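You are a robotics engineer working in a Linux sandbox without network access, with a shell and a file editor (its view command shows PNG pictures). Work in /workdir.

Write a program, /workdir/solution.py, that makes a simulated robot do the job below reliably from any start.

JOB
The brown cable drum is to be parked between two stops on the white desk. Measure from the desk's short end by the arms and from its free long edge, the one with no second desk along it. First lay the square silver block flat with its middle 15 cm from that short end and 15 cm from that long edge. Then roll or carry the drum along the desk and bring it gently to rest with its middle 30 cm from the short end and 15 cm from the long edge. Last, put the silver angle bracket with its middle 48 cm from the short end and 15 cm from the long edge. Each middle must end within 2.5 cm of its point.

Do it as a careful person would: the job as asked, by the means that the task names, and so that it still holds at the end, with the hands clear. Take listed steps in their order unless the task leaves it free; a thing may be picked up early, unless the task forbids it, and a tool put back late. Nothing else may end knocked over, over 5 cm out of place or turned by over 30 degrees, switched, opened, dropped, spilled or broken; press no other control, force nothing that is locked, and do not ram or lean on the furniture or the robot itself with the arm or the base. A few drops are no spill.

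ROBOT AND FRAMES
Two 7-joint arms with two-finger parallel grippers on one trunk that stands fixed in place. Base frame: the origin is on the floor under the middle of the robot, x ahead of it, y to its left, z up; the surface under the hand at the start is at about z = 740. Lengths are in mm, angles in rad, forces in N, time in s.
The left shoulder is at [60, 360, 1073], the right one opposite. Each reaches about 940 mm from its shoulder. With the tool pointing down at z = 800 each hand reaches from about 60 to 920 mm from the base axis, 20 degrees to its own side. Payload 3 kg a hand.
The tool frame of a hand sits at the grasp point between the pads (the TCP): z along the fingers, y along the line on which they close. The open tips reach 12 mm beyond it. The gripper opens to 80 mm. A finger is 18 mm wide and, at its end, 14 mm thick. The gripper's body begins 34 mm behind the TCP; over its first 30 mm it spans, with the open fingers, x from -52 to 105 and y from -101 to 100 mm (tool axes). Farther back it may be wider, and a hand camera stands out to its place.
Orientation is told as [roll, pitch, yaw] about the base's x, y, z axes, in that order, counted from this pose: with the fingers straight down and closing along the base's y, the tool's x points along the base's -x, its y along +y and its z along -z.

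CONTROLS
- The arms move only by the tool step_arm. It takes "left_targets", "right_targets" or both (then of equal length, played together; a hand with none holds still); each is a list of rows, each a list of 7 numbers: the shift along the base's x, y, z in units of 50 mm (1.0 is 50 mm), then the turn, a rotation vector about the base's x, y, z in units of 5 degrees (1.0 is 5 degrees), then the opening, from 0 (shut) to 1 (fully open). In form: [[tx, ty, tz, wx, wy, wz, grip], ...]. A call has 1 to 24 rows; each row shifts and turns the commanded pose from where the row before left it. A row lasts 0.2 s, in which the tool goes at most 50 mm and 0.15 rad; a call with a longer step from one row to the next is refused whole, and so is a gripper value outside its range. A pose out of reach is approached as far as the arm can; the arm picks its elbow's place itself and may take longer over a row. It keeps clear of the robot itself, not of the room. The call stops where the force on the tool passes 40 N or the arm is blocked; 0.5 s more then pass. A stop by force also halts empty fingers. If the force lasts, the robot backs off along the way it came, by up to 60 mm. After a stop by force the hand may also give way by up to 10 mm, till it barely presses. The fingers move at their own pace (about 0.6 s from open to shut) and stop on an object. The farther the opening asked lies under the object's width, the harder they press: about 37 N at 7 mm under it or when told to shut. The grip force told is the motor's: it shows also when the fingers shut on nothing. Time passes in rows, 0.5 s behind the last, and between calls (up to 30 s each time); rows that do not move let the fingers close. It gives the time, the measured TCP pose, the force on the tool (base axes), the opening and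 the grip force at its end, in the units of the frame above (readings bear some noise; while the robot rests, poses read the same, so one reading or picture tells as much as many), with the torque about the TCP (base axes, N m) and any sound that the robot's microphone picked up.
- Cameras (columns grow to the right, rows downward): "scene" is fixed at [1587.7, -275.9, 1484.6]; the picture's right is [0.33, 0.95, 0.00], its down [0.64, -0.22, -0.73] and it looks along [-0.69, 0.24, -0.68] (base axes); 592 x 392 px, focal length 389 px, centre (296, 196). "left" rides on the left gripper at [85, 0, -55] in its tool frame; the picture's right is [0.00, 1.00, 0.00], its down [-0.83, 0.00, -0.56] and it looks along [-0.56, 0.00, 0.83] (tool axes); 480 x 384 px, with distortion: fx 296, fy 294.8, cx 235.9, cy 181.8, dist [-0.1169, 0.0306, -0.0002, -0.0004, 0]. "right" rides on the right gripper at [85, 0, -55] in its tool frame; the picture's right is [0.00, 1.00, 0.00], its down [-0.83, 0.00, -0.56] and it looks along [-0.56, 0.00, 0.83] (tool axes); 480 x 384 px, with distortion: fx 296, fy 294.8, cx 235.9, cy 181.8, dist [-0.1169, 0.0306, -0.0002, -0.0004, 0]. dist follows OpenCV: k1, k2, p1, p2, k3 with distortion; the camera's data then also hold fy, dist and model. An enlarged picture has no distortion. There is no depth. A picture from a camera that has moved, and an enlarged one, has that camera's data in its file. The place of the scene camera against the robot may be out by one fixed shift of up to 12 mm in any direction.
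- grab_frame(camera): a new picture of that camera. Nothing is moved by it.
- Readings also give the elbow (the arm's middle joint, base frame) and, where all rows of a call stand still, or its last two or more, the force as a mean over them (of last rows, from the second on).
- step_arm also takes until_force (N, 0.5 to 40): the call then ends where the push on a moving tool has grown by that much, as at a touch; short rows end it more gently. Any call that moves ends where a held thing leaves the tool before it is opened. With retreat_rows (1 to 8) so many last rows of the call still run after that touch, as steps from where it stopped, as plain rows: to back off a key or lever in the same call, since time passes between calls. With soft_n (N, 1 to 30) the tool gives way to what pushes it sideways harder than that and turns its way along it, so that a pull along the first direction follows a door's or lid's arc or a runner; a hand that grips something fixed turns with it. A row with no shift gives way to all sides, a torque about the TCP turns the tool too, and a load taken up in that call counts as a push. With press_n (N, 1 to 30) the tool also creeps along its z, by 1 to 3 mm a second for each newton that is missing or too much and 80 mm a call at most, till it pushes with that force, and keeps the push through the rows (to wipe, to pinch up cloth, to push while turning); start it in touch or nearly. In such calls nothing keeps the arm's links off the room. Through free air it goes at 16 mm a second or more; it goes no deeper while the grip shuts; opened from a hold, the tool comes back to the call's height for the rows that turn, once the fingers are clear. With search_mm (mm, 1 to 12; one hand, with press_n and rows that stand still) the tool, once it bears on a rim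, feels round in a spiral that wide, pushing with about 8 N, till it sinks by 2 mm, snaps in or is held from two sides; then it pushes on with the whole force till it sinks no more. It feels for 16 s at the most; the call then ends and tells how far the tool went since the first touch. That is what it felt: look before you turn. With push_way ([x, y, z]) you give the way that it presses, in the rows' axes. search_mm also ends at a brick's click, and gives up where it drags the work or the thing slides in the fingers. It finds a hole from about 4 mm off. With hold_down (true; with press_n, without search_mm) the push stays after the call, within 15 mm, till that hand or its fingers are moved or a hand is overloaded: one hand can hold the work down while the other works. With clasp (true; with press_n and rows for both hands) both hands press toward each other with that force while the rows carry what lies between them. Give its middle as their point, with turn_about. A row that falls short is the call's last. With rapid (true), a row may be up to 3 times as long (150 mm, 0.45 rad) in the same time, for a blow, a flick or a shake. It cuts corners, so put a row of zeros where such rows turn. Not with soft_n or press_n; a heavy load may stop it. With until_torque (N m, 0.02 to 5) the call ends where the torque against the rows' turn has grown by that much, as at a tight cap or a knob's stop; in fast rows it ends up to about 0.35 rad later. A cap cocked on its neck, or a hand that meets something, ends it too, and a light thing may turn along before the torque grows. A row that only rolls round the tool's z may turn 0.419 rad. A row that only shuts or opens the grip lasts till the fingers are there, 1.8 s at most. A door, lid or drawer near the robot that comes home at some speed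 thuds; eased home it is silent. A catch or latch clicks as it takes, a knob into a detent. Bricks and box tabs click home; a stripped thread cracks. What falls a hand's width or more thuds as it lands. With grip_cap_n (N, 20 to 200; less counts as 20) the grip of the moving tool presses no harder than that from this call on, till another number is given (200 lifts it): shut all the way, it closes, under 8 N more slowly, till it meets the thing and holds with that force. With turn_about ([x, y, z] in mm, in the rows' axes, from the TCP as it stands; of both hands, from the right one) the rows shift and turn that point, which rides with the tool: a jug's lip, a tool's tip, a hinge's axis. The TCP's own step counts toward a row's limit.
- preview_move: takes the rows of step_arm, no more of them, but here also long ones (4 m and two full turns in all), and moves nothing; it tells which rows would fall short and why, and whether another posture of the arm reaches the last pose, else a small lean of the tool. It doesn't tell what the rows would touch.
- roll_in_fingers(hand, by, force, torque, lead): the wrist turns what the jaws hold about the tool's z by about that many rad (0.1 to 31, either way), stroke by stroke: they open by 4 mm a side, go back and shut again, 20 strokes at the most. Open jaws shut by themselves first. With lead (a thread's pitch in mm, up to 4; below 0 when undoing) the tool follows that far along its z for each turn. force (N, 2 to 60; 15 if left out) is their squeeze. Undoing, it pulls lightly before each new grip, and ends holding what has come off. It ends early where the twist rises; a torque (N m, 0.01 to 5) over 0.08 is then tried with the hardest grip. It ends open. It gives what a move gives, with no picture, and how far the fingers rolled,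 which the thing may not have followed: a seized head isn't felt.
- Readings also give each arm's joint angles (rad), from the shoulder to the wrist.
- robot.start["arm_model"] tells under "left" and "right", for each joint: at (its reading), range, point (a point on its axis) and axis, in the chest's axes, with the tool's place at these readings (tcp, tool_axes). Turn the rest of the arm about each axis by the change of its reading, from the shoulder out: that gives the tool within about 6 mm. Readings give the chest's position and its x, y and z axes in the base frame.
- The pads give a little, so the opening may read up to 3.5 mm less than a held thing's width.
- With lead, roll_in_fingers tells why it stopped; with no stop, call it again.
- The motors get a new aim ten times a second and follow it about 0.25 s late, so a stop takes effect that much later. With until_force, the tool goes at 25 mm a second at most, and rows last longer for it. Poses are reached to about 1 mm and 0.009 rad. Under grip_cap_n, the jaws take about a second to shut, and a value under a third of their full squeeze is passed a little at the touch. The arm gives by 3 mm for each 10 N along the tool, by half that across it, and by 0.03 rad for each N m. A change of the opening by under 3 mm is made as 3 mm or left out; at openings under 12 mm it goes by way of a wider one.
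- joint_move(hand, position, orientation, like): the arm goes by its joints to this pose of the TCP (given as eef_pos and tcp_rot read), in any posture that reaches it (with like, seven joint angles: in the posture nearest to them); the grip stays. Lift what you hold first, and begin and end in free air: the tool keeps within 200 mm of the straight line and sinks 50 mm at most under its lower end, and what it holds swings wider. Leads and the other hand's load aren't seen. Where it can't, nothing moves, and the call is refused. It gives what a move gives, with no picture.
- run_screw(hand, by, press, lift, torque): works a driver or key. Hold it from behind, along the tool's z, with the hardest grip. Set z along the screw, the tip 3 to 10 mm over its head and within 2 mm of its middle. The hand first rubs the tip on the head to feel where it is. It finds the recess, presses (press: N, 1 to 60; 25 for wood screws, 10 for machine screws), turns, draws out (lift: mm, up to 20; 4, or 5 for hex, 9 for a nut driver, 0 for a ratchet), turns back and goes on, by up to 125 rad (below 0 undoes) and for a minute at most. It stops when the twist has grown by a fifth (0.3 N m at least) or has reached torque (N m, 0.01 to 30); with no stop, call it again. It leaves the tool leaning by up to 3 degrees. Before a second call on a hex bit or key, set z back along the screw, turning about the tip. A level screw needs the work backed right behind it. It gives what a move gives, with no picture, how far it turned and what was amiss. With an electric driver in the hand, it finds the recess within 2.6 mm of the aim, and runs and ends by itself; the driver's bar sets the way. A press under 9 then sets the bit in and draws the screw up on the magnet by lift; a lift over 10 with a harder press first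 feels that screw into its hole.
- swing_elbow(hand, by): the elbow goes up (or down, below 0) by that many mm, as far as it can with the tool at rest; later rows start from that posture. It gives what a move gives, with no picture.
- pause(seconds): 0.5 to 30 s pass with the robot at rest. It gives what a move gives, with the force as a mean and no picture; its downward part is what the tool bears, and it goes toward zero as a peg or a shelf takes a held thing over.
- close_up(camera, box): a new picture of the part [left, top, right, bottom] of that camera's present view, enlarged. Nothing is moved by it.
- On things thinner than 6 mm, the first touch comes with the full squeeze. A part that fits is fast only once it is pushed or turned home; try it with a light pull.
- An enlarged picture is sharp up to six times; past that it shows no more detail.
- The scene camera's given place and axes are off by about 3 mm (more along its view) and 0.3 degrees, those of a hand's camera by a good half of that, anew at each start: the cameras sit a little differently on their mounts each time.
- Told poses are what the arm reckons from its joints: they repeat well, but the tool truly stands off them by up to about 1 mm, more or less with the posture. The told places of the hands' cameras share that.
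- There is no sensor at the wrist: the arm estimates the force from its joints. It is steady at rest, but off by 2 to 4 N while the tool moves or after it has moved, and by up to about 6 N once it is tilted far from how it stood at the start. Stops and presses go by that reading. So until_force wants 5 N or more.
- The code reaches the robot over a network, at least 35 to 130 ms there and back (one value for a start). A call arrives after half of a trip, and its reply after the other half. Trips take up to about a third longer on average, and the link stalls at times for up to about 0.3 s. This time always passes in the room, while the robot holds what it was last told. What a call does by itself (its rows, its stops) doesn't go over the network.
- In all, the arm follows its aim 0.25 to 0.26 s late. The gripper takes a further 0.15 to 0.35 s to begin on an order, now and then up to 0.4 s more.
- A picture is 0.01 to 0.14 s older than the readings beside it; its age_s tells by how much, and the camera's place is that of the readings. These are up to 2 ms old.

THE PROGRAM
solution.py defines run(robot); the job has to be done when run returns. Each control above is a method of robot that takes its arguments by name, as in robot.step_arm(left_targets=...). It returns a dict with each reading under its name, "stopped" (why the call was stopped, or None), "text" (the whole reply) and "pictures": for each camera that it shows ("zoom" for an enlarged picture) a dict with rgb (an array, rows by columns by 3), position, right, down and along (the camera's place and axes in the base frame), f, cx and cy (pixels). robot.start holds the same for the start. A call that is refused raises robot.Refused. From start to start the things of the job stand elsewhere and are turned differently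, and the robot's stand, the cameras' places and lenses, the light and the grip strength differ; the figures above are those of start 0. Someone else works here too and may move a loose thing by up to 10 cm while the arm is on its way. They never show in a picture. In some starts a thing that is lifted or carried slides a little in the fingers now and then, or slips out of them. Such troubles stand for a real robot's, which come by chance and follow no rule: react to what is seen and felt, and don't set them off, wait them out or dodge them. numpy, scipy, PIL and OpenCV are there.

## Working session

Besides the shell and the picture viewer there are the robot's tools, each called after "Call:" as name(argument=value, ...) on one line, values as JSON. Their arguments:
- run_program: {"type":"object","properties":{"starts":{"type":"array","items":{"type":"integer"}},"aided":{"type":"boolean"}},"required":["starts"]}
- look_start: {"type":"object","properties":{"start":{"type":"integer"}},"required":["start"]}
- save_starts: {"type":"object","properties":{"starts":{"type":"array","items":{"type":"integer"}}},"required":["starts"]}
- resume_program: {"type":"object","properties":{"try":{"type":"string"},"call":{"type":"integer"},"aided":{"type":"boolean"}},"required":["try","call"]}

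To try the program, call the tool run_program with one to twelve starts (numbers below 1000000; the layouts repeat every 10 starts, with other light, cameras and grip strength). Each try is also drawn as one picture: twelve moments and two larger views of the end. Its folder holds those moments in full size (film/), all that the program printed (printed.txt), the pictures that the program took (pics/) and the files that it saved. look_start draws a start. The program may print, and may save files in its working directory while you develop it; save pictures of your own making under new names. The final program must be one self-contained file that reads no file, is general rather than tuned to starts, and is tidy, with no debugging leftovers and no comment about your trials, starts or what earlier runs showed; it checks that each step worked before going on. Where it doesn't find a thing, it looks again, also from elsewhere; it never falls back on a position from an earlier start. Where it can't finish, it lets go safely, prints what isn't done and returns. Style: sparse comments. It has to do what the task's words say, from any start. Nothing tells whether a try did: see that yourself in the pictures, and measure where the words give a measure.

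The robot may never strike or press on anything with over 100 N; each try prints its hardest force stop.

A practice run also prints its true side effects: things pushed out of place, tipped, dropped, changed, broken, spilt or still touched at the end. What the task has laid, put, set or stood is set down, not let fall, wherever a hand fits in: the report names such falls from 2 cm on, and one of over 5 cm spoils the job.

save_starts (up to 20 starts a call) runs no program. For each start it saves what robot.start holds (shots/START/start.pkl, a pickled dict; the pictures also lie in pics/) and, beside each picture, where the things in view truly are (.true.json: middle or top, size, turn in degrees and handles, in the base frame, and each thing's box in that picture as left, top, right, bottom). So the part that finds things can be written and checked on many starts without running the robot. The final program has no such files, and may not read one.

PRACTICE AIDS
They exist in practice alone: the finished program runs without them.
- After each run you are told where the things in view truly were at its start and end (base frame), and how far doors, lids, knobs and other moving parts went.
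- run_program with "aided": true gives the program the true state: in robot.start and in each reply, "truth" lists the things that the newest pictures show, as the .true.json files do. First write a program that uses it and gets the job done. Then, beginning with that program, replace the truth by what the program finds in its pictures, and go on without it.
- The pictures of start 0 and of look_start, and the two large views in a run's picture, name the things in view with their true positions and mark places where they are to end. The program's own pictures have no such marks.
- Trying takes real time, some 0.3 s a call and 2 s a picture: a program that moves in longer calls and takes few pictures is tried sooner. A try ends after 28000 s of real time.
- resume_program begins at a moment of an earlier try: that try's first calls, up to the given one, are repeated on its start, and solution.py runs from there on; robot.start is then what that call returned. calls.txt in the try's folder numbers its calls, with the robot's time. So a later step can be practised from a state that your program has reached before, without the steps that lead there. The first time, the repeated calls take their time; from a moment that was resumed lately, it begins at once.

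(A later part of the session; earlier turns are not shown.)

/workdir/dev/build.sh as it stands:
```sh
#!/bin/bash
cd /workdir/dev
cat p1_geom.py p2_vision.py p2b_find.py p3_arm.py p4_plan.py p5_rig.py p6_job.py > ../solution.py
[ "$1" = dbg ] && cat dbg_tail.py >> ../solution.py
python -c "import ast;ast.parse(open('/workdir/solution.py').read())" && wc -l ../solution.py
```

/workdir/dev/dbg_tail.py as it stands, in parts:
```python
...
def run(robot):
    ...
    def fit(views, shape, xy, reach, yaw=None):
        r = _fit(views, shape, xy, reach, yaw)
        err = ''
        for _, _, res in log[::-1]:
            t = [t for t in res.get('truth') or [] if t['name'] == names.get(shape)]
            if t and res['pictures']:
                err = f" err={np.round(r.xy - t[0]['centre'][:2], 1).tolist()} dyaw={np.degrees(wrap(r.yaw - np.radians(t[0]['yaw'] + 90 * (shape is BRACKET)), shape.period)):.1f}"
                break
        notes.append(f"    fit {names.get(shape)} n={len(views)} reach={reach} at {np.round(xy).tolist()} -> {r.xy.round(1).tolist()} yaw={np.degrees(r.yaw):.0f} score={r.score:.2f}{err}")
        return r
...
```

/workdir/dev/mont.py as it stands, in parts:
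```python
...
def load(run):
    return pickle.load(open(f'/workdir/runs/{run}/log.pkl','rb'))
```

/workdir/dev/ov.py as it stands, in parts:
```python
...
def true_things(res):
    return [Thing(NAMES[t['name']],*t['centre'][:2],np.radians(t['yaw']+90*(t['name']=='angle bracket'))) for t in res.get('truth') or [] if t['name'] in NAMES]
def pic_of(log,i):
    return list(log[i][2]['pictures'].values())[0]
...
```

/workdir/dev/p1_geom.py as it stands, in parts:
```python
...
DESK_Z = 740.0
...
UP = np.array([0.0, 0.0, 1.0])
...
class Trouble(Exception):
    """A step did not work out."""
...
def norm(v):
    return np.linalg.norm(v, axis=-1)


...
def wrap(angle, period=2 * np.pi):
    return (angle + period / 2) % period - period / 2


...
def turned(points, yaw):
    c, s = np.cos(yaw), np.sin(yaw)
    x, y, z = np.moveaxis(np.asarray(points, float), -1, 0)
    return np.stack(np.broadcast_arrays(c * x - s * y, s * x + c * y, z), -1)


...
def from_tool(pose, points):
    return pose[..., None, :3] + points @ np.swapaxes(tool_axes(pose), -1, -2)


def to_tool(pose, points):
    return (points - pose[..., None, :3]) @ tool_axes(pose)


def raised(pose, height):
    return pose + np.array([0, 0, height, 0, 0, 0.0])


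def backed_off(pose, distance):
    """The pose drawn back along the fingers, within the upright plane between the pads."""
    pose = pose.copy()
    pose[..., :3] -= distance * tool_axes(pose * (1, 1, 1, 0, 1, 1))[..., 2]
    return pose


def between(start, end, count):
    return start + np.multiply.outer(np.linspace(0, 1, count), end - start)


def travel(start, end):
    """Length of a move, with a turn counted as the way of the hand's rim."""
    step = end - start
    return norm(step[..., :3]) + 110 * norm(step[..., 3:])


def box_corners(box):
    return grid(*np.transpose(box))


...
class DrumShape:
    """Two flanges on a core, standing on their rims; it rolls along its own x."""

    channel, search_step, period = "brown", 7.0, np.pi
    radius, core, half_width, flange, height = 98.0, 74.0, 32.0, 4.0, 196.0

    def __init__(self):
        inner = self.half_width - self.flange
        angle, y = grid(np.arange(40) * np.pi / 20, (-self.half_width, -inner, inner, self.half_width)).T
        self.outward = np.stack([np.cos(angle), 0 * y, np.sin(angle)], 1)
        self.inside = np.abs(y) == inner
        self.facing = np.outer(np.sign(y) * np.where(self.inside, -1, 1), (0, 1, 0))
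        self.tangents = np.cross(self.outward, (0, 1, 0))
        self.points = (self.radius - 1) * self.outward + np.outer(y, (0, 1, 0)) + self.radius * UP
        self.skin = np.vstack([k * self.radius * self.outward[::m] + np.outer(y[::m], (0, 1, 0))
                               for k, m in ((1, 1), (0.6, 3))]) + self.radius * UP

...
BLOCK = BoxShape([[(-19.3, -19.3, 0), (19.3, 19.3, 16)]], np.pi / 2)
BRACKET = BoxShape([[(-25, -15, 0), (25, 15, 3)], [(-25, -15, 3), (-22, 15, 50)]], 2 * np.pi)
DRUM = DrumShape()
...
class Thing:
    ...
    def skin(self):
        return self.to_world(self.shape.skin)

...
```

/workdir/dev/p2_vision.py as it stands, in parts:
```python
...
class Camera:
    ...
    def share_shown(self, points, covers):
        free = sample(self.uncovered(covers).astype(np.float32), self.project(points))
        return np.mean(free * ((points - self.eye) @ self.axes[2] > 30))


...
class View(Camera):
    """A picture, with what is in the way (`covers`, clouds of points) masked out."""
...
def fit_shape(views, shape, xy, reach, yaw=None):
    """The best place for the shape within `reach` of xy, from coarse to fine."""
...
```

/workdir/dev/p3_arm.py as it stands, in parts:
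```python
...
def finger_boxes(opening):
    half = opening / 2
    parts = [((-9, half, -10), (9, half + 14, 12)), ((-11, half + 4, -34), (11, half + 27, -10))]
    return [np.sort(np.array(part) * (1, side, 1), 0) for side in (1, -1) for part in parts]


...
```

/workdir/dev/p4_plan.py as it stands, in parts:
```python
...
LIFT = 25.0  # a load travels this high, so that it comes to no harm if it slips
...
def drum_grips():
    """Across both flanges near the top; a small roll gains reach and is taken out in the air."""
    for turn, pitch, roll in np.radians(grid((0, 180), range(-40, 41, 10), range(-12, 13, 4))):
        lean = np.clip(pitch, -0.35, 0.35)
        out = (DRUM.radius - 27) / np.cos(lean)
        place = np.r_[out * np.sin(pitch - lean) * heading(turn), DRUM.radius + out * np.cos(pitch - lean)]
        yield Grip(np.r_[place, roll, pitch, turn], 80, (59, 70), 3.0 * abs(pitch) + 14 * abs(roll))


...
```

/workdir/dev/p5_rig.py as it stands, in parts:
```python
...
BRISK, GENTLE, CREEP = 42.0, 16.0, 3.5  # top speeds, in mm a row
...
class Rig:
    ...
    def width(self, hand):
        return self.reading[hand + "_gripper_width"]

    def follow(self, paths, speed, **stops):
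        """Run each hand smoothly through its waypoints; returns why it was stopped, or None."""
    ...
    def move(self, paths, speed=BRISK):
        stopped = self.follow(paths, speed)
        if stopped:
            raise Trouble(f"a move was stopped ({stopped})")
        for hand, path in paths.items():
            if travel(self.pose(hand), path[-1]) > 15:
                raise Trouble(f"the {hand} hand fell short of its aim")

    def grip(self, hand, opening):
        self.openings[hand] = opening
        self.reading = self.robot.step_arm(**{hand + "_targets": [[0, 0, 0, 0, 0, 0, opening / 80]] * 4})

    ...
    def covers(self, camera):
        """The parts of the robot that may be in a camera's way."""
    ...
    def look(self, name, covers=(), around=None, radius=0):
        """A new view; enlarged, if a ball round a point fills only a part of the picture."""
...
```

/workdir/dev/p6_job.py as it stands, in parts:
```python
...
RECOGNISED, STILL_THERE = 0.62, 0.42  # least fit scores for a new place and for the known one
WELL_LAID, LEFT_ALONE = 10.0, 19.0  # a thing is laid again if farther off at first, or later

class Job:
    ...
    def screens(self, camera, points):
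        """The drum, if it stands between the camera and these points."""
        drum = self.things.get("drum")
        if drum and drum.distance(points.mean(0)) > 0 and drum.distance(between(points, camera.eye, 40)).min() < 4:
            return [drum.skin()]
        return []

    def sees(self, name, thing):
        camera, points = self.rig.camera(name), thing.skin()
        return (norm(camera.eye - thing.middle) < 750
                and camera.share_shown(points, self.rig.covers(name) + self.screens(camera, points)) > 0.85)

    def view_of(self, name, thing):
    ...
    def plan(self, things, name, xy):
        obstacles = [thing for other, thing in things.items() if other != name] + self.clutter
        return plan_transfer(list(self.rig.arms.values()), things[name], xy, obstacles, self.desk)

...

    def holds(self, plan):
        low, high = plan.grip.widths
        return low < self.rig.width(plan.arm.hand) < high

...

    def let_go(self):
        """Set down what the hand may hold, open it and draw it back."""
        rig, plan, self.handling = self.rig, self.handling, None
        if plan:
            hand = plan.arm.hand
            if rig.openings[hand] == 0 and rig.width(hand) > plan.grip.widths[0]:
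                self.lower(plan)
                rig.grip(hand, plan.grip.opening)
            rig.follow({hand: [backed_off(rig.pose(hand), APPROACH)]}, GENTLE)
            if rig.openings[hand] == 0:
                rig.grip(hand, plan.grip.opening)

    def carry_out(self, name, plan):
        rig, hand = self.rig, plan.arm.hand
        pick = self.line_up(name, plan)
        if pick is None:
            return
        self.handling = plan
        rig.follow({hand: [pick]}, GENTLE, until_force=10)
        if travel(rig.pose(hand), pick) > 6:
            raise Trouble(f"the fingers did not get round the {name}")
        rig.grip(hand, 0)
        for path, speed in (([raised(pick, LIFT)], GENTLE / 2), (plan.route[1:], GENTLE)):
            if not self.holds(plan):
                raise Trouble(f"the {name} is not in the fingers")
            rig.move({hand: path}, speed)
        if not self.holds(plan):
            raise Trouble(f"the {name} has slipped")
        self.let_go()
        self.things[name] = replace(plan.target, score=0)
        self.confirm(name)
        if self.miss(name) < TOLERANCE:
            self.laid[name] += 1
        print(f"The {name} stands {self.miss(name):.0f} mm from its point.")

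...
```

```bash
cd /workdir/dev && cat > t_tr.py <<'EOF'
import sys,pickle,numpy as np
for run in sys.argv[2:]:
    log=pickle.load(open(f'/workdir/runs/{run}/log.pkl','rb')); last=None; print(run)
    for i,(n,kw,r) in enumerate(log):
        for t in r.get('truth') or []:
            if sys.argv[1] in t['name']:
                v={k:t[k] for k in t if k not in('name','box','boxes','in_pictures','picture_box')}
                key=(t['centre'],t['yaw'],t.get('size'))
                if key!=last: print('  ',i,n,r.get('clock'),v if last is None else key)
                last=key
EOF
python t_tr.py drum 008_start36 008_start37 008_start38 008_start39; for s in 36 39; do awk '/PLAN drum/{p=1} /PLAN bracket/{p=0} p' ../runs/008_start$s/notes.txt | sed 's/ q=\[[^]]*\]//' | cut -c1-170; done
```

```text
008_start36
   0 start 0.0 {'centre': [853.0, 101.0, 838.0], 'size': [196.0, 64.0, 196.0], 'yaw': 90.0, 'tilt': 0, 'foot_top_z': [740.0, 936.0]}
   40 step_arm 65.4 ([855.0, 101.0, 839.0], 90.0, [196.0, 64.0, 196.0])
   41 step_arm 67.0 ([854.0, 100.0, 863.0], 89.0, [196.0, 64.0, 196.0])
   42 step_arm 70.8 ([771.0, -43.0, 863.0], 88.0, [196.0, 64.0, 196.0])
   43 step_arm 74.5 ([688.0, -187.0, 863.0], 87.0, [196.0, 64.0, 196.0])
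   44 step_arm 77.6 ([688.0, -187.0, 840.0], 88.0, [196.0, 64.0, 196.0])
   45 step_arm 79.4 ([683.0, -187.0, 839.0], 87.0, [196.0, 64.0, 196.0])
   46 step_arm 81.2 ([678.0, -185.0, 840.0], 85.0, [196.0, 64.0, 196.0])
   58 step_arm 100.4 ([678.0, -185.0, 839.0], 85.0, [196.0, 64.0, 196.0])
   59 step_arm 102.0 ([679.0, -186.0, 863.0], 84.0, [196.0, 64.0, 196.0])
   60 step_arm 103.4 ([693.0, -187.0, 863.0], 90.0, [196.0, 64.0, 196.0])
   61 step_arm 106.5 ([694.0, -187.0, 838.0], 90.0, [196.0, 64.0, 196.0])
   62 step_arm 108.3 ([693.0, -187.0, 840.0], 90.0, [196.0, 64.0, 196.0])
008_start37
   0 start 0.0 {'centre': [779.0, -78.0, 838.0], 'size': [196.0, 64.0, 196.0], 'yaw': 90.0, 'tilt': 0, 'foot_top_z': [740.0, 936.0]}
   61 step_arm 87.2 ([778.0, -78.0, 838.0], 90.0, [196.0, 64.0, 196.0])
   62 step_arm 88.8 ([778.0, -77.0, 863.0], 90.0, [196.0, 64.0, 196.0])
   63 step_arm 92.0 ([701.0, -173.0, 840.0], 90.0, [196.0, 64.0, 196.0])
   64 step_arm 93.5 ([701.0, -174.0, 840.0], 90.0, [196.0, 64.0, 196.0])
   66 step_arm 97.1 ([705.0, -172.0, 838.0], 89.0, [196.0, 64.0, 196.0])
   67 step_arm 98.8 ([706.0, -172.0, 840.0], 89.0, [196.0, 64.0, 196.0])
   76 step_arm 107.5 ([705.0, -172.0, 839.0], 89.0, [196.0, 64.0, 196.0])
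   77 step_arm 109.1 ([706.0, -172.0, 864.0], 89.0, [196.0, 64.0, 196.0])
   78 step_arm 110.1 ([698.0, -188.0, 865.0], 90.0, [196.0, 64.0, 196.0])
   79 step_arm 113.3 ([699.0, -188.0, 839.0], 90.0, [196.0, 64.0, 196.0])
   80 step_arm 115.1 ([701.0, -184.0, 840.0], 90.0, [196.0, 64.0, 196.0])
008_start38
   0 start 0.0 {'centre': [750.0, -64.0, 838.0], 'size': [196.0, 64.0, 196.0], 'yaw': 0.0, 'tilt': 0, 'foot_top_z': [740.0, 936.0]}
   39 step_arm 65.7 ([750.0, -65.0, 838.0], 0.0, [196.0, 64.0, 196.0])
   40 step_arm 67.3 ([750.0, -66.0, 862.0], 0.0, [196.0, 64.0, 196.0])
   41 step_arm 72.5 ([516.0, 5.0, 864.0], 0.0, [196.0, 64.0, 196.0])
   42 step_arm 75.7 ([516.0, 6.0, 839.0], 0.0, [196.0, 64.0, 196.0])
   43 step_arm 77.5 ([516.0, 8.0, 840.0], 0.0, [196.0, 64.0, 196.0])
008_start39
   0 start 0.0 {'centre': [828.0, -380.0, 838.0], 'size': [196.0, 64.0, 196.0], 'yaw': 0.0, 'tilt': 0, 'foot_top_z': [740.0, 936.0]}
   41 step_arm 72.8 ([828.0, -379.0, 838.0], 0.0, [196.0, 64.0, 196.0])
   42 step_arm 75.2 ([829.0, -375.0, 838.0], 0.0, [196.0, 64.0, 196.0])
   43 step_arm 79.7 ([695.0, -263.0, 839.0], 0.0, [196.0, 64.0, 196.0])
   44 step_arm 84.1 ([542.0, -146.0, 839.0], 0.0, [196.0, 64.0, 196.0])
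   45 step_arm 88.5 ([541.0, 52.0, 839.0], 0.0, [196.0, 64.0, 196.0])
   48 step_arm 93.5 ([500.0, 52.0, 840.0], 0.0, [196.0, 64.0, 196.0])
  PLAN drum left open=80 pick=[855.0, 113.0, 912.0] [4.0, -30.0, -90.0] place=[694.0, -173.0, 912.0] [0.0, -30.0, -90.0] via=[] cost=3.5 clutter=[[944.0, -138.0]] corner=
[33] t=50.8 right n=7 [684, -337, 1000] [0, -10, 0] F=[0.8, -0.6, -1.7] w=65.7 g=0.0  stop=None
[34] t=54.0 right n=13 [399, -479, 1150] [0, 0, 0] F=[0.9, -0.2, -0.5] w=65.7 g=0.1  stop=None
[35] t=58.7 left n=21 [851, 142, 1000] [4, -30, -90] F=[0.4, -0.1, 1.8] w=80.0 g=0.0  stop=None
[36] close_up {'camera': 'left', 'box': [106, 161, 192, 229]}
    fit motor mount block n=1 reach=30 at [695.0, -336.0] -> [696.3, -341.5] yaw=0 score=0.76 err=[-3.7, -5.5] dyaw=1.0
[37] t=59.9 left n=2 [855, 141, 961] [4, -30, -90] F=[-1.6, 0.4, 2.5] w=80.0 g=0.0  stop=None
[38] t=61.0 left n=2 [855, 140, 960] [4, -30, -90] F=[-0.7, 0.1, 2.7] w=80.0 g=0.0  stop=None
[39] t=63.8 left n=6 [856, 114, 912] [4, -30, -90] F=[-2.0, -1.4, 3.7] w=80.0 g=0.1 10 stop=None
[40] t=65.4 left n=4 [856, 114, 912] [4, -30, -90] F=[-2.7, -1.3, 3.7] w=65.4 g=28.1  stop=None
[41] t=67.0 left n=5 [856, 113, 937] [4, -30, -90] F=[-1.1, -0.4, -2.7] w=65.4 g=27.3  stop=None
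[42] t=70.8 left n=16 [775, -30, 936] [2, -30, -90] F=[-0.4, 0.1, -2.5] w=65.4 g=28.0  stop=None
[43] t=74.5 left n=16 [694, -175, 936] [0, -30, -90] F=[-0.9, 1.4, -2.8] w=65.4 g=27.9  stop=None
[44] t=77.6 left n=16 [694, -174, 914] [0, -30, -90] F=[-2.3, -0.2, -0.9] w=65.4 g=27.7 6 stop=stopped in row 12 (left hand): the force on the tool changed by as much as 
[45] t=79.4 left n=4 [694, -174, 914] [0, -30, -90] F=[-3.3, -0.1, 2.7] w=80.0 g=0.1  stop=None
[46] t=81.2 left n=6 [694, -147, 960] [0, -30, -90] F=[-1.6, -0.6, 2.3] w=80.0 g=0.1  stop=None
[47] close_up {'camera': 'right', 'box': [275, 158, 480, 322]}
    fit cable drum n=1 reach=30 at [694.0, -186.0] -> [677.0, -185.3] yaw=84 score=0.78 err=[-1.0, -0.3] dyaw=-0.6
>>> The drum stands 17 mm from its point.
  PLAN drum right open=80 pick=[677.0, -185.0, 909.0] [0.0, 0.0, 84.0] place=[694.0, -186.0, 909.0] [0.0, 0.0, 90.0] via=[] cost=0.2 clutter=[[944.0, -138.0]] corner=[538
[48] t=82.6 left n=2 [694, -147, 1000] [0, -30, -90] F=[-0.6, 1.2, 1.5] w=80.0 g=0.0  stop=None
[49] t=85.8 left n=13 [547, 166, 1076] [0, -15, -45] F=[-0.4, -1.3, 2.4] w=80.0 g=0.0  stop=None
[50] t=89.0 left n=13 [400, 480, 1150] [0, 0, 0] F=[-1.2, -1.1, 0.2] w=80.0 g=0.1  stop=None
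[51] t=93.1 right n=18 [677, -185, 1000] [0, 0, 84] F=[1.2, 1.1, -1.0] w=79.7 g=0.0  stop=None
[52] grab_frame {'camera': 'right'}
    fit cable drum n=1 reach=30 at [677.0, -185.0] -> [679.2, -185.2] yaw=84 score=0.85 err=[1.2, -0.2] dyaw=-0.6
[53] close_up {'camera': 'right', 'box': [179, 308, 273, 383]}
    fit angle bracket n=1 reach=30 at [748.0, 330.0] -> [747.3, 322.3] yaw=57 score=0.76 err=[0.3, -5.7] dyaw=1.6
[54] t=94.7 right n=2 [676, -185, 965] [0, 0, 84] F=[0.8, 0.2, -1.3] w=79.7 g=0.1  stop=None
[55] grab_frame {'camera': 'right'}
    fit cable drum n=1 reach=30 at [679.0, -185.0] -> [679.3, -185.5] yaw=84 score=0.83 err=[1.3, -0.5] dyaw=-0.6
[56] t=95.8 right n=2 [679, -185, 963] [0, 0, 85] F=[0.5, 0.3, 0.1] w=79.7 g=0.0  stop=None
[57] t=98.7 right n=6 [680, -185, 909] [0, 0, 85] F=[0.4, 0.4, -0.3] w=79.7 g=0.1 10 stop=None
[58] t=100.4 right n=4 [679, -185, 909] [0, 0, 85] F=[-0.2, 0.4, -0.4] w=64.2 g=28.3  stop=None
[59] t=102.0 right n=5 [680, -186, 934] [0, 0, 84] F=[0.6, -0.3, -5.6] w=64.2 g=28.0  stop=None
[60] t=103.4 right n=4 [694, -186, 934] [0, 0, 90] F=[0.2, 0.3, -5.1] w=64.2 g=28.1  stop=None
[61] t=106.5 right n=16 [694, -186, 909] [0, 0, 90] F=[0.5, 0.0, -3.3] w=64.2 g=28.1 6 stop=stopped in row 13 (right hand): the force on the tool changed by as much as wa
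[62] t=108.3 right n=4 [694, -186, 909] [0, 0, 90] F=[0.5, 0.0, -0.5] w=80.0 g=0.0  stop=None
[63] t=110.1 right n=6 [694, -186, 964] [0, 0, 90] F=[-0.1, -0.3, -0.8] w=80.0 g=0.0  stop=None
[64] grab_frame {'camera': 'right'}
    fit cable drum n=1 reach=30 at [694.0, -186.0] -> [693.8, -186.0] yaw=90 score=0.76 err=[0.8, 1.0] dyaw=0.0
>>> The drum stands 1 mm from its point.
  PLAN drum right open=80 pick=[827.0, -376.0, 909.0] [0.0, 0.0, 0.0] place=[513.0, 54.0, 909.0] [0.0, 0.0, 0.0] via=[[514.0, -156.0, 934.0]] cost=0.2 clutter=[[440.0, -3
[33] t=57.5 left n=7 [363, 52, 1001] [0, 0, 0] F=[-0.5, -1.7, -2.5] w=65.7 g=0.1  stop=None
[34] t=61.5 left n=17 [400, 480, 1150] [0, 0, 0] F=[-0.4, -1.5, -0.5] w=65.7 g=0.0  stop=None
[35] t=65.6 right n=17 [827, -376, 1000] [0, 0, 0] F=[0.0, -1.5, -0.6] w=80.0 g=0.0  stop=None
[36] grab_frame {'camera': 'right'}
    fit cable drum n=1 reach=30 at [827.0, -376.0] -> [831.0, -378.5] yaw=0 score=0.72 err=[3.0, 1.5] dyaw=0.0
[37] t=66.8 right n=2 [829, -377, 965] [0, 0, 0] F=[1.6, -1.6, -2.3] w=80.0 g=0.1  stop=None
[38] grab_frame {'camera': 'right'}
    fit cable drum n=1 reach=30 at [831.0, -378.0] -> [833.2, -377.7] yaw=0 score=0.60 err=[5.2, 2.3] dyaw=0.0
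[39] t=68.1 right n=2 [832, -378, 964] [0, 0, 0] F=[0.9, -2.4, 0.8] w=80.0 g=0.1  stop=None
[40] t=71.0 right n=6 [834, -378, 909] [0, 0, 0] F=[2.3, -0.9, -2.1] w=80.0 g=0.0 10 stop=None
[41] t=72.8 right n=4 [834, -378, 908] [0, 0, 0] F=[2.1, -1.2, -2.0] w=64.0 g=20.3  stop=None
[42] t=75.2 right n=5 [833, -376, 936] [0, 0, 0] F=[2.5, 1.7, 2.9] w=63.9 g=20.2  stop=None
[43] t=79.7 right n=19 [669, -264, 933] [0, 0, 0] F=[2.2, 0.7, -1.4] w=63.9 g=20.2  stop=None
[44] t=84.1 right n=19 [513, -146, 932] [0, 0, 0] F=[1.6, -0.3, -0.7] w=63.9 g=20.7  stop=None
[45] t=88.5 right n=19 [513, 52, 932] [0, 0, 0] F=[1.7, 0.0, -2.0] w=63.9 g=20.1  stop=None
[46] t=90.1 right n=16 [513, 52, 932] [0, 0, 0] F=[2.2, 0.8, -1.1] w=63.9 g=19.5 6 stop=stopped in row 5 (right hand): the force on the tool changed by as much as was ask
[47] t=91.7 right n=16 [513, 52, 932] [0, 0, 0] F=[1.0, -1.7, 0.0] w=63.9 g=20.8 10 stop=stopped in row 5 (right hand): the force on the tool changed by as much as was as
[48] t=93.5 right n=4 [514, 53, 932] [0, 0, 0] F=[2.1, -1.5, -0.6] w=80.0 g=0.1  stop=None
[49] t=95.4 right n=6 [513, 53, 987] [0, 0, 0] F=[1.7, 0.8, -1.4] w=80.0 g=0.1  stop=None
[50] grab_frame {'camera': 'right'}
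    fit cable drum n=1 reach=30 at [513.0, 54.0] -> [503.8, 54.7] yaw=0 score=0.87 err=[3.8, 2.7] dyaw=0.0
>>> The drum stands 9 mm from its point.
```

```bash
cd /workdir/dev && cat > t_tr2.py <<'EOF'
import sys,pickle,numpy as np
for run in sys.argv[2:]:
    log=pickle.load(open(f'/workdir/runs/{run}/log.pkl','rb')); last=None; print(run)
    for i,(n,kw,r) in enumerate(log):
        for t in r.get('truth') or []:
            if sys.argv[1] in t['name']:
                key=(t['centre'],t['yaw'],t.get('tilt'),t.get('foot_top_z'))
                if key!=last: print('  ',i,n,r.get('clock'),*key)
                last=key
EOF
python t_tr2.py drum 007_start30 008_start31 008_start33 008_start36 008_start37 008_start38 008_start39; python t_tr2.py block 008_start37; awk '/PLAN block/{p=1} /PLAN bracket/{p=0} p' ../runs/008_start37/notes.txt | sed 's/ q=\[[^]]*\]//' | grep -v 'fit\|close_up\|grab' | cut -c1-150
```

```text
007_start30
   0 start 0.0 [707.0, 99.0, 838.0] 90.0 0 [740.0, 936.0]
   39 step_arm 60.6 [706.0, 99.0, 861.0] 90.0 1 [762.0, 960.0]
   40 step_arm 64.8 [693.0, -82.0, 863.0] 90.0 0 [765.0, 962.0]
   41 step_arm 68.0 [693.0, -83.0, 838.0] 90.0 0 [740.0, 937.0]
   42 step_arm 69.8 [693.0, -82.0, 838.0] 90.0 0 [740.0, 936.0]
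008_start31
   0 start 0.0 [725.0, 66.0, 838.0] 90.0 0 [740.0, 936.0]
   36 step_arm 60.5 [726.0, 66.0, 838.0] 90.0 0 [740.0, 937.0]
   37 step_arm 62.1 [727.0, 65.0, 863.0] 90.0 0 [765.0, 962.0]
   38 step_arm 67.5 [693.0, -183.0, 863.0] 90.0 0 [765.0, 962.0]
   39 step_arm 70.6 [694.0, -183.0, 838.0] 90.0 0 [740.0, 937.0]
   40 step_arm 72.4 [694.0, -183.0, 838.0] 90.0 0 [740.0, 936.0]
008_start33
   0 start 0.0 [845.0, 146.0, 838.0] 90.0 0 [740.0, 936.0]
   46 step_arm 73.0 [845.0, 147.0, 863.0] 90.0 0 [764.0, 961.0]
   47 step_arm 76.9 [771.0, -18.0, 863.0] 90.0 0 [764.0, 961.0]
   48 step_arm 80.9 [696.0, -183.0, 863.0] 90.0 0 [765.0, 962.0]
   49 step_arm 84.0 [696.0, -183.0, 838.0] 90.0 0 [740.0, 936.0]
   50 step_arm 85.7 [695.0, -183.0, 838.0] 90.0 0 [740.0, 936.0]
008_start36
   0 start 0.0 [853.0, 101.0, 838.0] 90.0 0 [740.0, 936.0]
   40 step_arm 65.4 [855.0, 101.0, 839.0] 90.0 1 [740.0, 937.0]
   41 step_arm 67.0 [854.0, 100.0, 863.0] 89.0 1 [764.0, 962.0]
   42 step_arm 70.8 [771.0, -43.0, 863.0] 88.0 3 [763.0, 963.0]
   43 step_arm 74.5 [688.0, -187.0, 863.0] 87.0 5 [762.0, 964.0]
   44 step_arm 77.6 [688.0, -187.0, 840.0] 88.0 5 [740.0, 941.0]
   45 step_arm 79.4 [683.0, -187.0, 839.0] 87.0 2 [740.0, 938.0]
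   46 step_arm 81.2 [678.0, -185.0, 840.0] 85.0 0 [742.0, 938.0]
   58 step_arm 100.4 [678.0, -185.0, 839.0] 85.0 1 [740.0, 937.0]
   59 step_arm 102.0 [679.0, -186.0, 863.0] 84.0 1 [765.0, 962.0]
   60 step_arm 103.4 [693.0, -187.0, 863.0] 90.0 1 [764.0, 962.0]
   61 step_arm 106.5 [694.0, -187.0, 838.0] 90.0 1 [740.0, 937.0]
   62 step_arm 108.3 [693.0, -187.0, 840.0] 90.0 0 [742.0, 938.0]
008_start37
   0 start 0.0 [779.0, -78.0, 838.0] 90.0 0 [740.0, 936.0]
   61 step_arm 87.2 [778.0, -78.0, 838.0] 90.0 0 [740.0, 937.0]
   62 step_arm 88.8 [778.0, -77.0, 863.0] 90.0 1 [764.0, 962.0]
   63 step_arm 92.0 [701.0, -173.0, 840.0] 90.0 3 [738.0, 942.0]
   64 step_arm 93.5 [701.0, -174.0, 840.0] 90.0 3 [738.0, 942.0]
   65 step_arm 95.3 [701.0, -174.0, 840.0] 90.0 3 [738.0, 941.0]
   66 step_arm 97.1 [705.0, -172.0, 838.0] 89.0 0 [740.0, 937.0]
   67 step_arm 98.8 [706.0, -172.0, 840.0] 89.0 0 [742.0, 938.0]
   76 step_arm 107.5 [705.0, -172.0, 839.0] 89.0 1 [740.0, 937.0]
   77 step_arm 109.1 [706.0, -172.0, 864.0] 89.0 2 [764.0, 963.0]
   78 step_arm 110.1 [698.0, -188.0, 865.0] 90.0 2 [765.0, 964.0]
   79 step_arm 113.3 [699.0, -188.0, 839.0] 90.0 2 [740.0, 938.0]
   80 step_arm 115.1 [701.0, -184.0, 840.0] 90.0 2 [739.0, 941.0]
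008_start38
   0 start 0.0 [750.0, -64.0, 838.0] 0.0 0 [740.0, 936.0]
   39 step_arm 65.7 [750.0, -65.0, 838.0] 0.0 1 [740.0, 937.0]
   40 step_arm 67.3 [750.0, -66.0, 862.0] 0.0 1 [763.0, 961.0]
   41 step_arm 72.5 [516.0, 5.0, 864.0] 0.0 1 [765.0, 963.0]
   42 step_arm 75.7 [516.0, 6.0, 839.0] 0.0 1 [740.0, 937.0]
   43 step_arm 77.5 [516.0, 8.0, 840.0] 0.0 0 [742.0, 938.0]
008_start39
   0 start 0.0 [828.0, -380.0, 838.0] 0.0 0 [740.0, 936.0]
   41 step_arm 72.8 [828.0, -379.0, 838.0] 0.0 0 [740.0, 937.0]
   42 step_arm 75.2 [829.0, -375.0, 838.0] 0.0 1 [740.0, 937.0]
   43 step_arm 79.7 [695.0, -263.0, 839.0] 0.0 19 [714.0, 964.0]
   44 step_arm 84.1 [542.0, -146.0, 839.0] 0.0 21 [712.0, 965.0]
   45 step_arm 88.5 [541.0, 52.0, 839.0] 0.0 20 [712.0, 965.0]
   47 step_arm 91.7 [541.0, 52.0, 839.0] 0.0 21 [712.0, 965.0]
   48 step_arm 93.5 [500.0, 52.0, 840.0] 0.0 44 [701.0, 979.0]
008_start37
   0 start 0.0 [688.0, -245.0, 748.0] 67.0 0 [740.0, 756.0]
   22 step_arm 31.7 [686.0, -244.0, 748.0] 68.0 0 [740.0, 756.0]
   23 step_arm 33.3 [687.0, -244.0, 772.0] 68.0 1 [764.0, 780.0]
   24 step_arm 35.1 [689.0, -264.0, 748.0] 72.0 0 [740.0, 756.0]
   46 step_arm 64.5 [688.0, -263.0, 748.0] 72.0 0 [740.0, 756.0]
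   47 step_arm 66.1 [687.0, -263.0, 772.0] 72.0 0 [764.0, 780.0]
   48 step_arm 68.7 [695.0, -335.0, 772.0] 89.0 0 [764.0, 780.0]
   49 step_arm 71.5 [696.0, -334.0, 748.0] 89.0 0 [740.0, 756.0]
   50 step_arm 73.3 [696.0, -335.0, 748.0] 89.0 0 [740.0, 756.0]
  PLAN block right open=66 pick=[688.0, -243.0, 754.0] [0.0, 0.0, 67.0] place=[696.0, -334.0, 754.0] [0.0, 0.0, 90.0] via=[] cost=0.3 clutter=[[935.0,
[14] t=19.7 right n=17 [659, -288, 1060] [0, 6, -11] F=[0.5, -0.3, -0.7] w=66.0 g=0.0  stop=None
[15] t=23.7 right n=17 [688, -243, 1000] [0, 0, 67] F=[0.8, 0.6, 0.2] w=66.0 g=0.0  stop=None
[18] t=26.0 right n=7 [688, -242, 810] [0, 0, 68] F=[-0.3, -0.7, 0.1] w=66.0 g=0.0  stop=None
[20] t=27.1 right n=2 [687, -244, 809] [0, 0, 67] F=[1.5, 0.6, 1.5] w=66.0 g=0.1  stop=None
[21] t=29.9 right n=6 [686, -243, 755] [0, 0, 67] F=[-0.7, -0.2, -0.1] w=66.0 g=0.1 10 stop=None
[22] t=31.7 right n=4 [686, -243, 755] [0, 0, 67] F=[-0.8, 0.0, 0.1] w=39.6 g=31.1  stop=None
[23] t=33.3 right n=5 [687, -244, 779] [-1, 0, 68] F=[-1.1, 0.2, -0.4] w=39.6 g=30.8  stop=None
[24] t=35.1 right n=12 [692, -294, 780] [0, 0, 81] F=[-0.4, 1.5, 0.2] w=6.6 g=0.1  stop=stopped in row 7 (right hand): the held thing left the tool; t
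>>> Looking again: a move was stopped (stopped in row 7 (right hand): the held thing left the tool; the commanded pose is now the measured one).
[25] t=36.9 right n=6 [692, -294, 835] [0, 0, 80] F=[0.5, -0.9, 2.0] w=0.0 g=24.8  stop=None
[26] t=38.8 right n=4 [692, -294, 835] [0, 0, 80] F=[0.5, -0.9, 1.9] w=66.3 g=0.0  stop=None
[27] t=40.6 right n=6 [692, -294, 1000] [0, 0, 80] F=[-1.2, 0.3, -0.6] w=66.3 g=0.0  stop=None
[28] t=44.8 left n=18 [430, 300, 1180] [0, 25, 0] F=[0.8, 2.2, -2.3] w=79.9 g=0.1 | right n=18 [430, -301, 1180] [0, 25, 0] F=[-0.4, 0.7, 0.1] w=66.3 
[31] t=46.9 left n=7 [601, 250, 1150] [0, 6, 0] F=[-0.2, 0.7, -0.4] w=79.9 g=0.0 | right n=7 [600, -249, 1149] [0, 6, 0] F=[-0.8, -0.1, -0.7] w=66.3 g
  PLAN block right open=66 pick=[690.0, -262.0, 754.0] [0.0, 0.0, 73.0] place=[696.0, -334.0, 754.0] [0.0, 0.0, 90.0] via=[] cost=0.2 clutter=[[938.0,
[38] t=52.6 left n=11 [400, 480, 1150] [0, 0, 0] F=[0.4, -0.4, 0.1] w=79.9 g=0.0  stop=None
[39] t=56.4 right n=16 [690, -262, 1000] [0, 0, 73] F=[-0.1, 0.1, 0.3] w=66.3 g=0.0  stop=None
[42] t=58.8 right n=7 [690, -262, 809] [0, 0, 73] F=[0.3, -0.3, 1.8] w=66.3 g=0.0  stop=None
[44] t=59.9 right n=2 [688, -262, 809] [0, 0, 72] F=[1.0, -1.2, 0.1] w=66.3 g=0.0  stop=None
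[45] t=62.7 right n=6 [688, -262, 755] [0, 0, 72] F=[0.1, -0.4, -0.1] w=66.3 g=0.0 10 stop=None
[46] t=64.5 right n=4 [688, -262, 755] [0, 0, 72] F=[-0.6, -0.3, 0.0] w=39.6 g=30.9  stop=None
[47] t=66.1 right n=5 [688, -262, 780] [0, 0, 72] F=[1.2, 0.6, -2.2] w=39.6 g=31.1  stop=None
[48] t=68.7 right n=10 [695, -334, 779] [0, 0, 89] F=[0.8, -0.4, -0.8] w=39.6 g=31.3  stop=None
[49] t=71.5 right n=16 [696, -334, 755] [0, 0, 89] F=[-0.3, 0.3, -0.8] w=39.6 g=30.7 6 stop=stopped in row 11 (right hand): the force on the tool chan
[50] t=73.3 right n=4 [696, -334, 755] [0, 0, 89] F=[-0.4, 0.1, -1.1] w=65.3 g=0.2  stop=None
[51] t=75.0 right n=6 [695, -334, 811] [0, 0, 89] F=[1.1, 0.2, -1.0] w=65.3 g=0.0  stop=None
>>> The block stands 2 mm from its point.
  PLAN drum right open=80 pick=[777.0, -77.0, 909.0] [0.0, 0.0, 90.0] place=[696.0, -184.0, 909.0] [0.0, 0.0, 90.0] via=[] cost=0.5 clutter=[[938.0, -
[53] t=77.5 right n=7 [695, -333, 1000] [0, 0, 89] F=[0.9, 0.1, -0.4] w=79.5 g=0.1  stop=None
[54] t=80.0 right n=10 [777, -77, 999] [0, 0, 90] F=[0.0, -1.0, -0.4] w=79.5 g=0.1  stop=None
[57] t=81.5 right n=2 [777, -77, 965] [0, 0, 90] F=[0.3, -0.7, -0.6] w=79.5 g=0.0  stop=None
[59] t=82.7 right n=2 [776, -74, 963] [0, 0, 90] F=[1.3, -0.1, -0.1] w=79.5 g=0.1  stop=None
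[60] t=85.5 right n=6 [778, -74, 909] [0, 0, 90] F=[-0.1, -0.1, -0.7] w=79.5 g=0.0 10 stop=None
[61] t=87.2 right n=4 [778, -74, 909] [0, 0, 90] F=[0.7, -0.3, 1.1] w=64.0 g=30.6  stop=None
[62] t=88.8 right n=5 [777, -74, 933] [0, 0, 90] F=[0.3, 0.3, -5.3] w=64.0 g=30.6  stop=None
[63] t=92.0 right n=13 [696, -183, 938] [0, 0, 90] F=[2.3, 0.9, 3.7] w=64.0 g=31.3  stop=None
[64] t=93.5 right n=18 [696, -183, 937] [0, 0, 90] F=[0.5, 1.7, -2.9] w=64.0 g=31.2 6 stop=stopped in row 5 (right hand): the force on the tool change
[65] t=95.3 right n=18 [696, -183, 937] [0, 0, 90] F=[0.8, 0.2, -2.0] w=64.0 g=30.7 10 stop=stopped in row 6 (right hand): the force on the tool chang
[66] t=97.1 right n=4 [696, -183, 937] [0, 0, 90] F=[0.7, 0.3, 0.6] w=79.9 g=0.0  stop=None
[67] t=98.8 right n=6 [696, -183, 992] [0, 0, 90] F=[0.8, -0.4, -0.6] w=79.9 g=0.0  stop=None
>>> The drum stands 16 mm from its point.
  PLAN drum right open=80 pick=[704.0, -170.0, 909.0] [0.0, 0.0, 89.0] place=[696.0, -184.0, 909.0] [0.0, 0.0, 90.0] via=[] cost=0.2 clutter=[[938.0, 
[69] t=100.2 right n=2 [704, -170, 1000] [0, 0, 89] F=[0.5, 1.0, -0.2] w=79.9 g=0.0  stop=None
[72] t=101.8 right n=2 [704, -170, 964] [0, 0, 89] F=[1.1, 0.6, -0.6] w=79.9 g=0.1  stop=None
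[74] t=102.9 right n=2 [705, -167, 964] [0, 0, 89] F=[-0.3, -0.8, -1.0] w=79.9 g=0.0  stop=None
[75] t=105.8 right n=6 [703, -167, 908] [0, 0, 89] F=[1.4, -3.0, 1.8] w=79.9 g=0.0 10 stop=None
[76] t=107.5 right n=4 [704, -167, 908] [0, 0, 89] F=[1.2, 0.5, -1.2] w=64.4 g=30.4  stop=None
[77] t=109.1 right n=5 [704, -167, 934] [0, 0, 89] F=[1.5, -0.9, -3.9] w=64.4 g=31.2  stop=None
[78] t=110.1 right n=2 [696, -184, 934] [0, 0, 90] F=[1.2, 1.6, -2.3] w=64.4 g=30.4  stop=None
[79] t=113.3 right n=17 [697, -183, 909] [0, 0, 90] F=[0.1, -1.1, -3.5] w=64.4 g=31.1 6 stop=stopped in row 14 (right hand): the force on the tool cha
[80] t=115.1 right n=4 [696, -184, 909] [0, 0, 90] F=[-0.2, -0.8, -0.6] w=79.9 g=0.0  stop=None
[81] t=116.9 right n=6 [696, -184, 965] [0, 0, 90] F=[-0.6, 0.1, -1.2] w=79.9 g=0.1  stop=None
>>> The drum stands 6 mm from its point.
```

View /workdir/runs/008_start39/film.png

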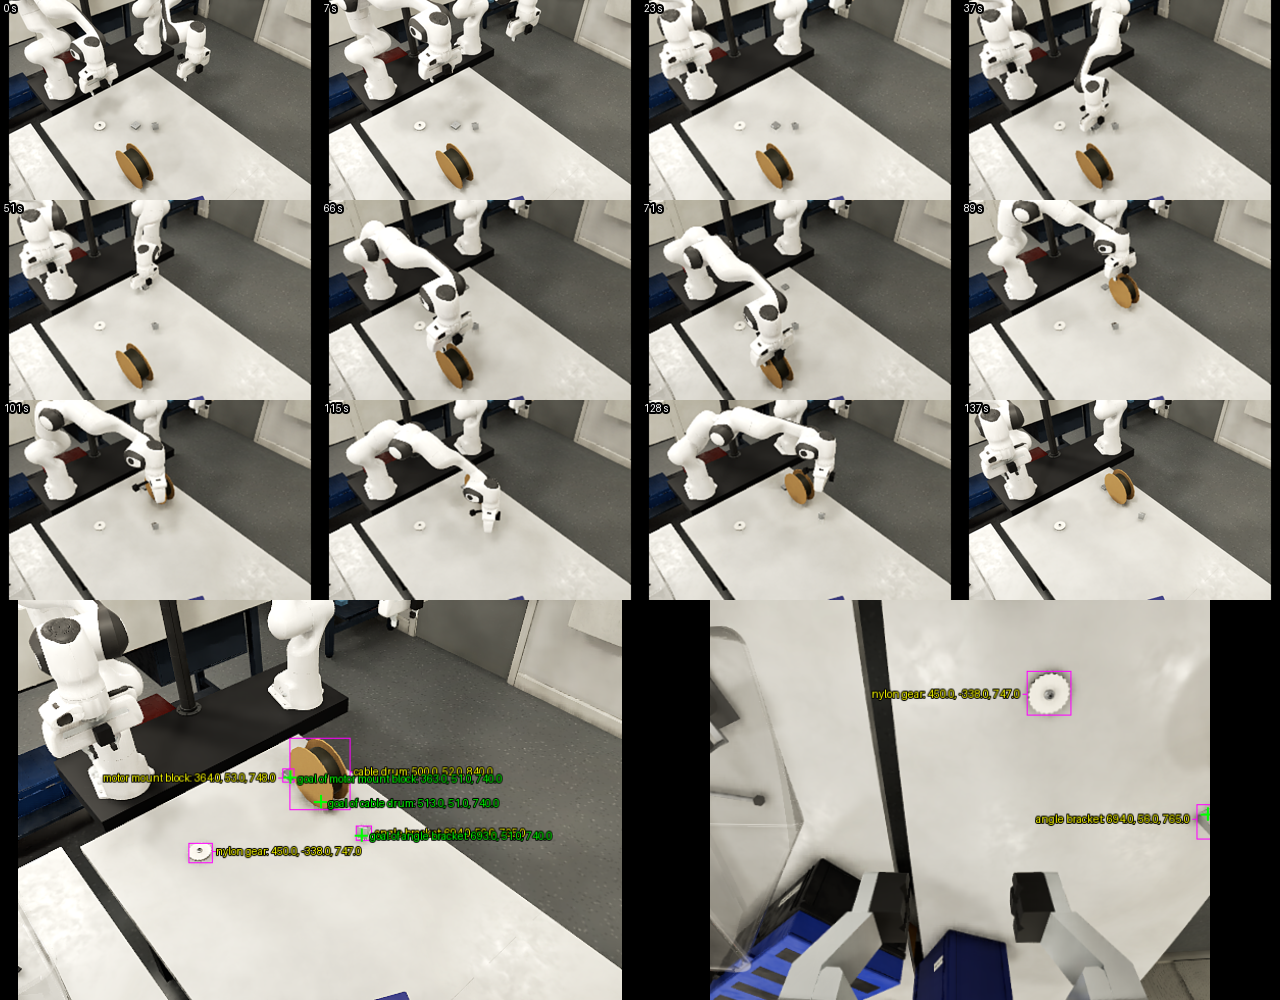

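```bash
cd /workdir/dev && cat > t_dist.py <<'EOF'
import sys,pickle,glob,numpy as np
for path in sorted(sum([glob.glob(f'/workdir/runs/{p}*/log.pkl') for p in sys.argv[1:]],[])):
    log=pickle.load(open(path,'rb')); last={}; hands={}
    for i,(n,kw,r) in enumerate(log):
        prev=dict(hands)
        if 'left_eef_pos' in r: hands={h:np.array(r[h+'_eef_pos']) for h in('left','right')}
        for t in r.get('truth') or []:
            if 'centre' not in t: continue
            c=np.array(t['centre'])
            if t['name'] in last:
                c0,i0=last[t['name']]
                near=min(np.linalg.norm(p-c0) for p in prev.values())
                if np.linalg.norm(c-c0)>6 and near>(45 if 'drum' not in t['name'] else 105):
                    print(path.split('/')[3],i0,i,n,r.get('clock'),t['name'],c0,c,t['yaw'],t.get('tilt'),'hand was',near.round(),'now',min(np.linalg.norm(p-c0) for p in hands.values()).round())
            last[t['name']]=(c,i)
EOF
python t_dist.py 007 008
cat > t_rad.py <<'EOF'
from ov import *
import glob
data=[]
for path in sorted(glob.glob('/workdir/runs/00[78]*/log.pkl')):
    log=pickle.load(open(path,'rb')); rig=None; last=log[0][2]
    for i,(n,kw,r) in enumerate(log):
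        if 'left_eef_pos' in r: last=r
        if n in('grab_frame','close_up') and kw['camera']!='scene':
            d=[t for t in true_things(r) if t.shape is DRUM]
            h=kw['camera']; p=np.r_[last[h+'_eef_pos'],last[h+'_tcp_rot']]
            if d and n=='grab_frame' and norm(p[:2]-d[0].xy)<70 and p[2]<1030:
                data.append((path[14:25],i,View(pic_of(log,i),[from_tool(p,box_corners(b)) for b in finger_boxes(80)]),d[0],p))
print(len(data))
base=DRUM.points.copy()
for rad,z,hw in ((97,98,32),(98,98,32),(99,98,32),(98,98,31.5),(99,98,31.5),(98,99,31.5)):
    DRUM.points=rad*DRUM.outward+np.outer(base[:,1]*hw/32,(0,1,0))+z*UP
    E=[]
    for run,i,v,d,p in data:
        f=fit_shape([v],DRUM,d.xy+(5,-7),21); e=turned(np.r_[f.xy-d.xy,0],-p[5])
        E.append([e[0],e[1],f.score])
    E=np.array(E); print(rad,z,hw,E.mean(0).round(2),E.std(0).round(2),E[:,2].min().round(2),np.abs(E[:,:2]).max(0).round(1))
EOF
python t_rad.py
```

```text
27
97 98 32 [1.41 0.19 0.78] [3.39 1.9  0.09] 0.62 [6.9 3.9]
98 98 32 [2.53 0.11 0.76] [3.5 1.9 0.1] 0.56 [7.8 4.4]
99 98 32 [3.71 0.17 0.72] [3.72 1.94 0.12] 0.5 [10.2  4.4]
98 98 31.5 [0.71 0.28 0.79] [3.14 1.76 0.08] 0.63 [6.9 4.4]
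99 98 31.5 [1.72 0.17 0.76] [3.72 1.87 0.1 ] 0.58 [7.8 4.4]
98 99 31.5 [1.44 0.2  0.77] [3.66 1.85 0.1 ] 0.58 [6.9 4.4]
```

```bash
cd /workdir/dev && python - <<'EOF'
s=open('p1_geom.py').read()
s=s.replace("98.0, 74.0, 32.0, 4.0","98.0, 74.0, 31.5, 4.0").replace("(self.radius - 1) * self.outward","self.radius * self.outward")
open('p1_geom.py','w').write(s)

s=open('p4_plan.py').read()
s=s.replace(" * (1, 1, 1, 0, 1, 1)\n","\n").replace("a small roll gains reach and is taken out in the air","a small roll gains reach")
open('p4_plan.py','w').write(s)

s=open('p6_job.py').read()
s=s.replace('''    def sees(self, name, thing):
        camera, points = self.rig.camera(name), thing.skin()
        return (norm(camera.eye - thing.middle) < 750
                and camera.share_shown(points, self.rig.covers(name) + self.screens(camera, points)) > 0.85)
''','''    def sees(self, name, thing):
        camera, points = self.rig.camera(name), thing.skin()
        shown = camera.share_shown(points, self.rig.covers(name) + self.screens(camera, points))
        return norm(camera.eye - thing.middle) < 750 and shown > (0.65 if thing.shape is DRUM else 0.85)
''')
a=s.index("    def holds(self, plan):"); b=s.index("    def let_go")
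s=s[:a]+'''    def check_hold(self, name, plan, pick):
        """Feel that the thing is in the fingers, and see that the heavy drum has not slid down in them."""
        rig, hand, thing = self.rig, plan.arm.hand, self.things[name]
        if not plan.grip.widths[0] < rig.width(hand) < plan.grip.widths[1]:
            raise Trouble(f"the {name} is not in the fingers")
        pose = rig.pose(hand)
        if thing.shape is DRUM and pose[2] > pick[2] + LIFT / 2:
            view, foot = rig.look(hand), from_tool(pose, to_tool(pick, thing.foot[None]))[0]
            eye, fits = view.eye, {}
            for slide in (0, 8, 16, 24):
                view.eye = eye - (foot[2] - slide - DESK_Z) * UP
                fits[slide] = fit_shape([view], DRUM, foot[:2], 21, thing.yaw + pose[5] - pick[5])
            slide = max(fits, key=lambda key: fits[key].score)
            if slide > LIFT / 2:
                raise Trouble(f"the {name} has slid down in the fingers")

    def lower(self, plan):
        """Lower the load till the desk bears it; an early touch has to be felt twice."""
        rig, hand = self.rig, plan.arm.hand
        for _ in range(4):
            before = rig.pose(hand)
            rig.follow({hand: [raised(before, plan.place[2] - 12 - before[2])]}, CREEP, until_force=6)
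            if not plan.place[2] + 3 < rig.pose(hand)[2] < before[2] - 2:
                break

'''+s[b:]
a=s.index("        for path, speed in ("); b=s.index("        self.let_go()\n        self.things[name] = replace")
s=s[:a]+'''        self.check_hold(name, plan, pick)
        for start, end in itertools.pairwise((pick, raised(pick, LIFT)) + plan.route[1:]):
            for stop in between(start, end, int(travel(start, end) / STRIDES[plan.source.shape]) + 2)[1:]:
                rig.move({hand: [stop]}, GENTLE)
                self.check_hold(name, plan, pick)
'''+s[b:]
s=s.replace('''WELL_LAID, LEFT''','''STRIDES = {BLOCK: 250, DRUM: 130, BRACKET: 250}  # way between two checks of the hold
WELL_LAID, LEFT''')
open('p6_job.py','w').write(s)

s=open('dbg_tail.py').read()
s=s.replace('''dyaw={np.degrees(wrap(r.yaw - np.radians(t[0]['yaw'] + 90 * (shape is BRACKET)), shape.period)):.1f}"''','''dyaw={np.degrees(wrap(r.yaw - np.radians(t[0]['yaw'] + 90 * (shape is BRACKET)), shape.period)):.1f} z={t[0]['centre'][2]} tilt={t[0].get('tilt')}"''')
open('dbg_tail.py','w').write(s)
EOF
./build.sh dbg
```

```text
1278 ../solution.py
```

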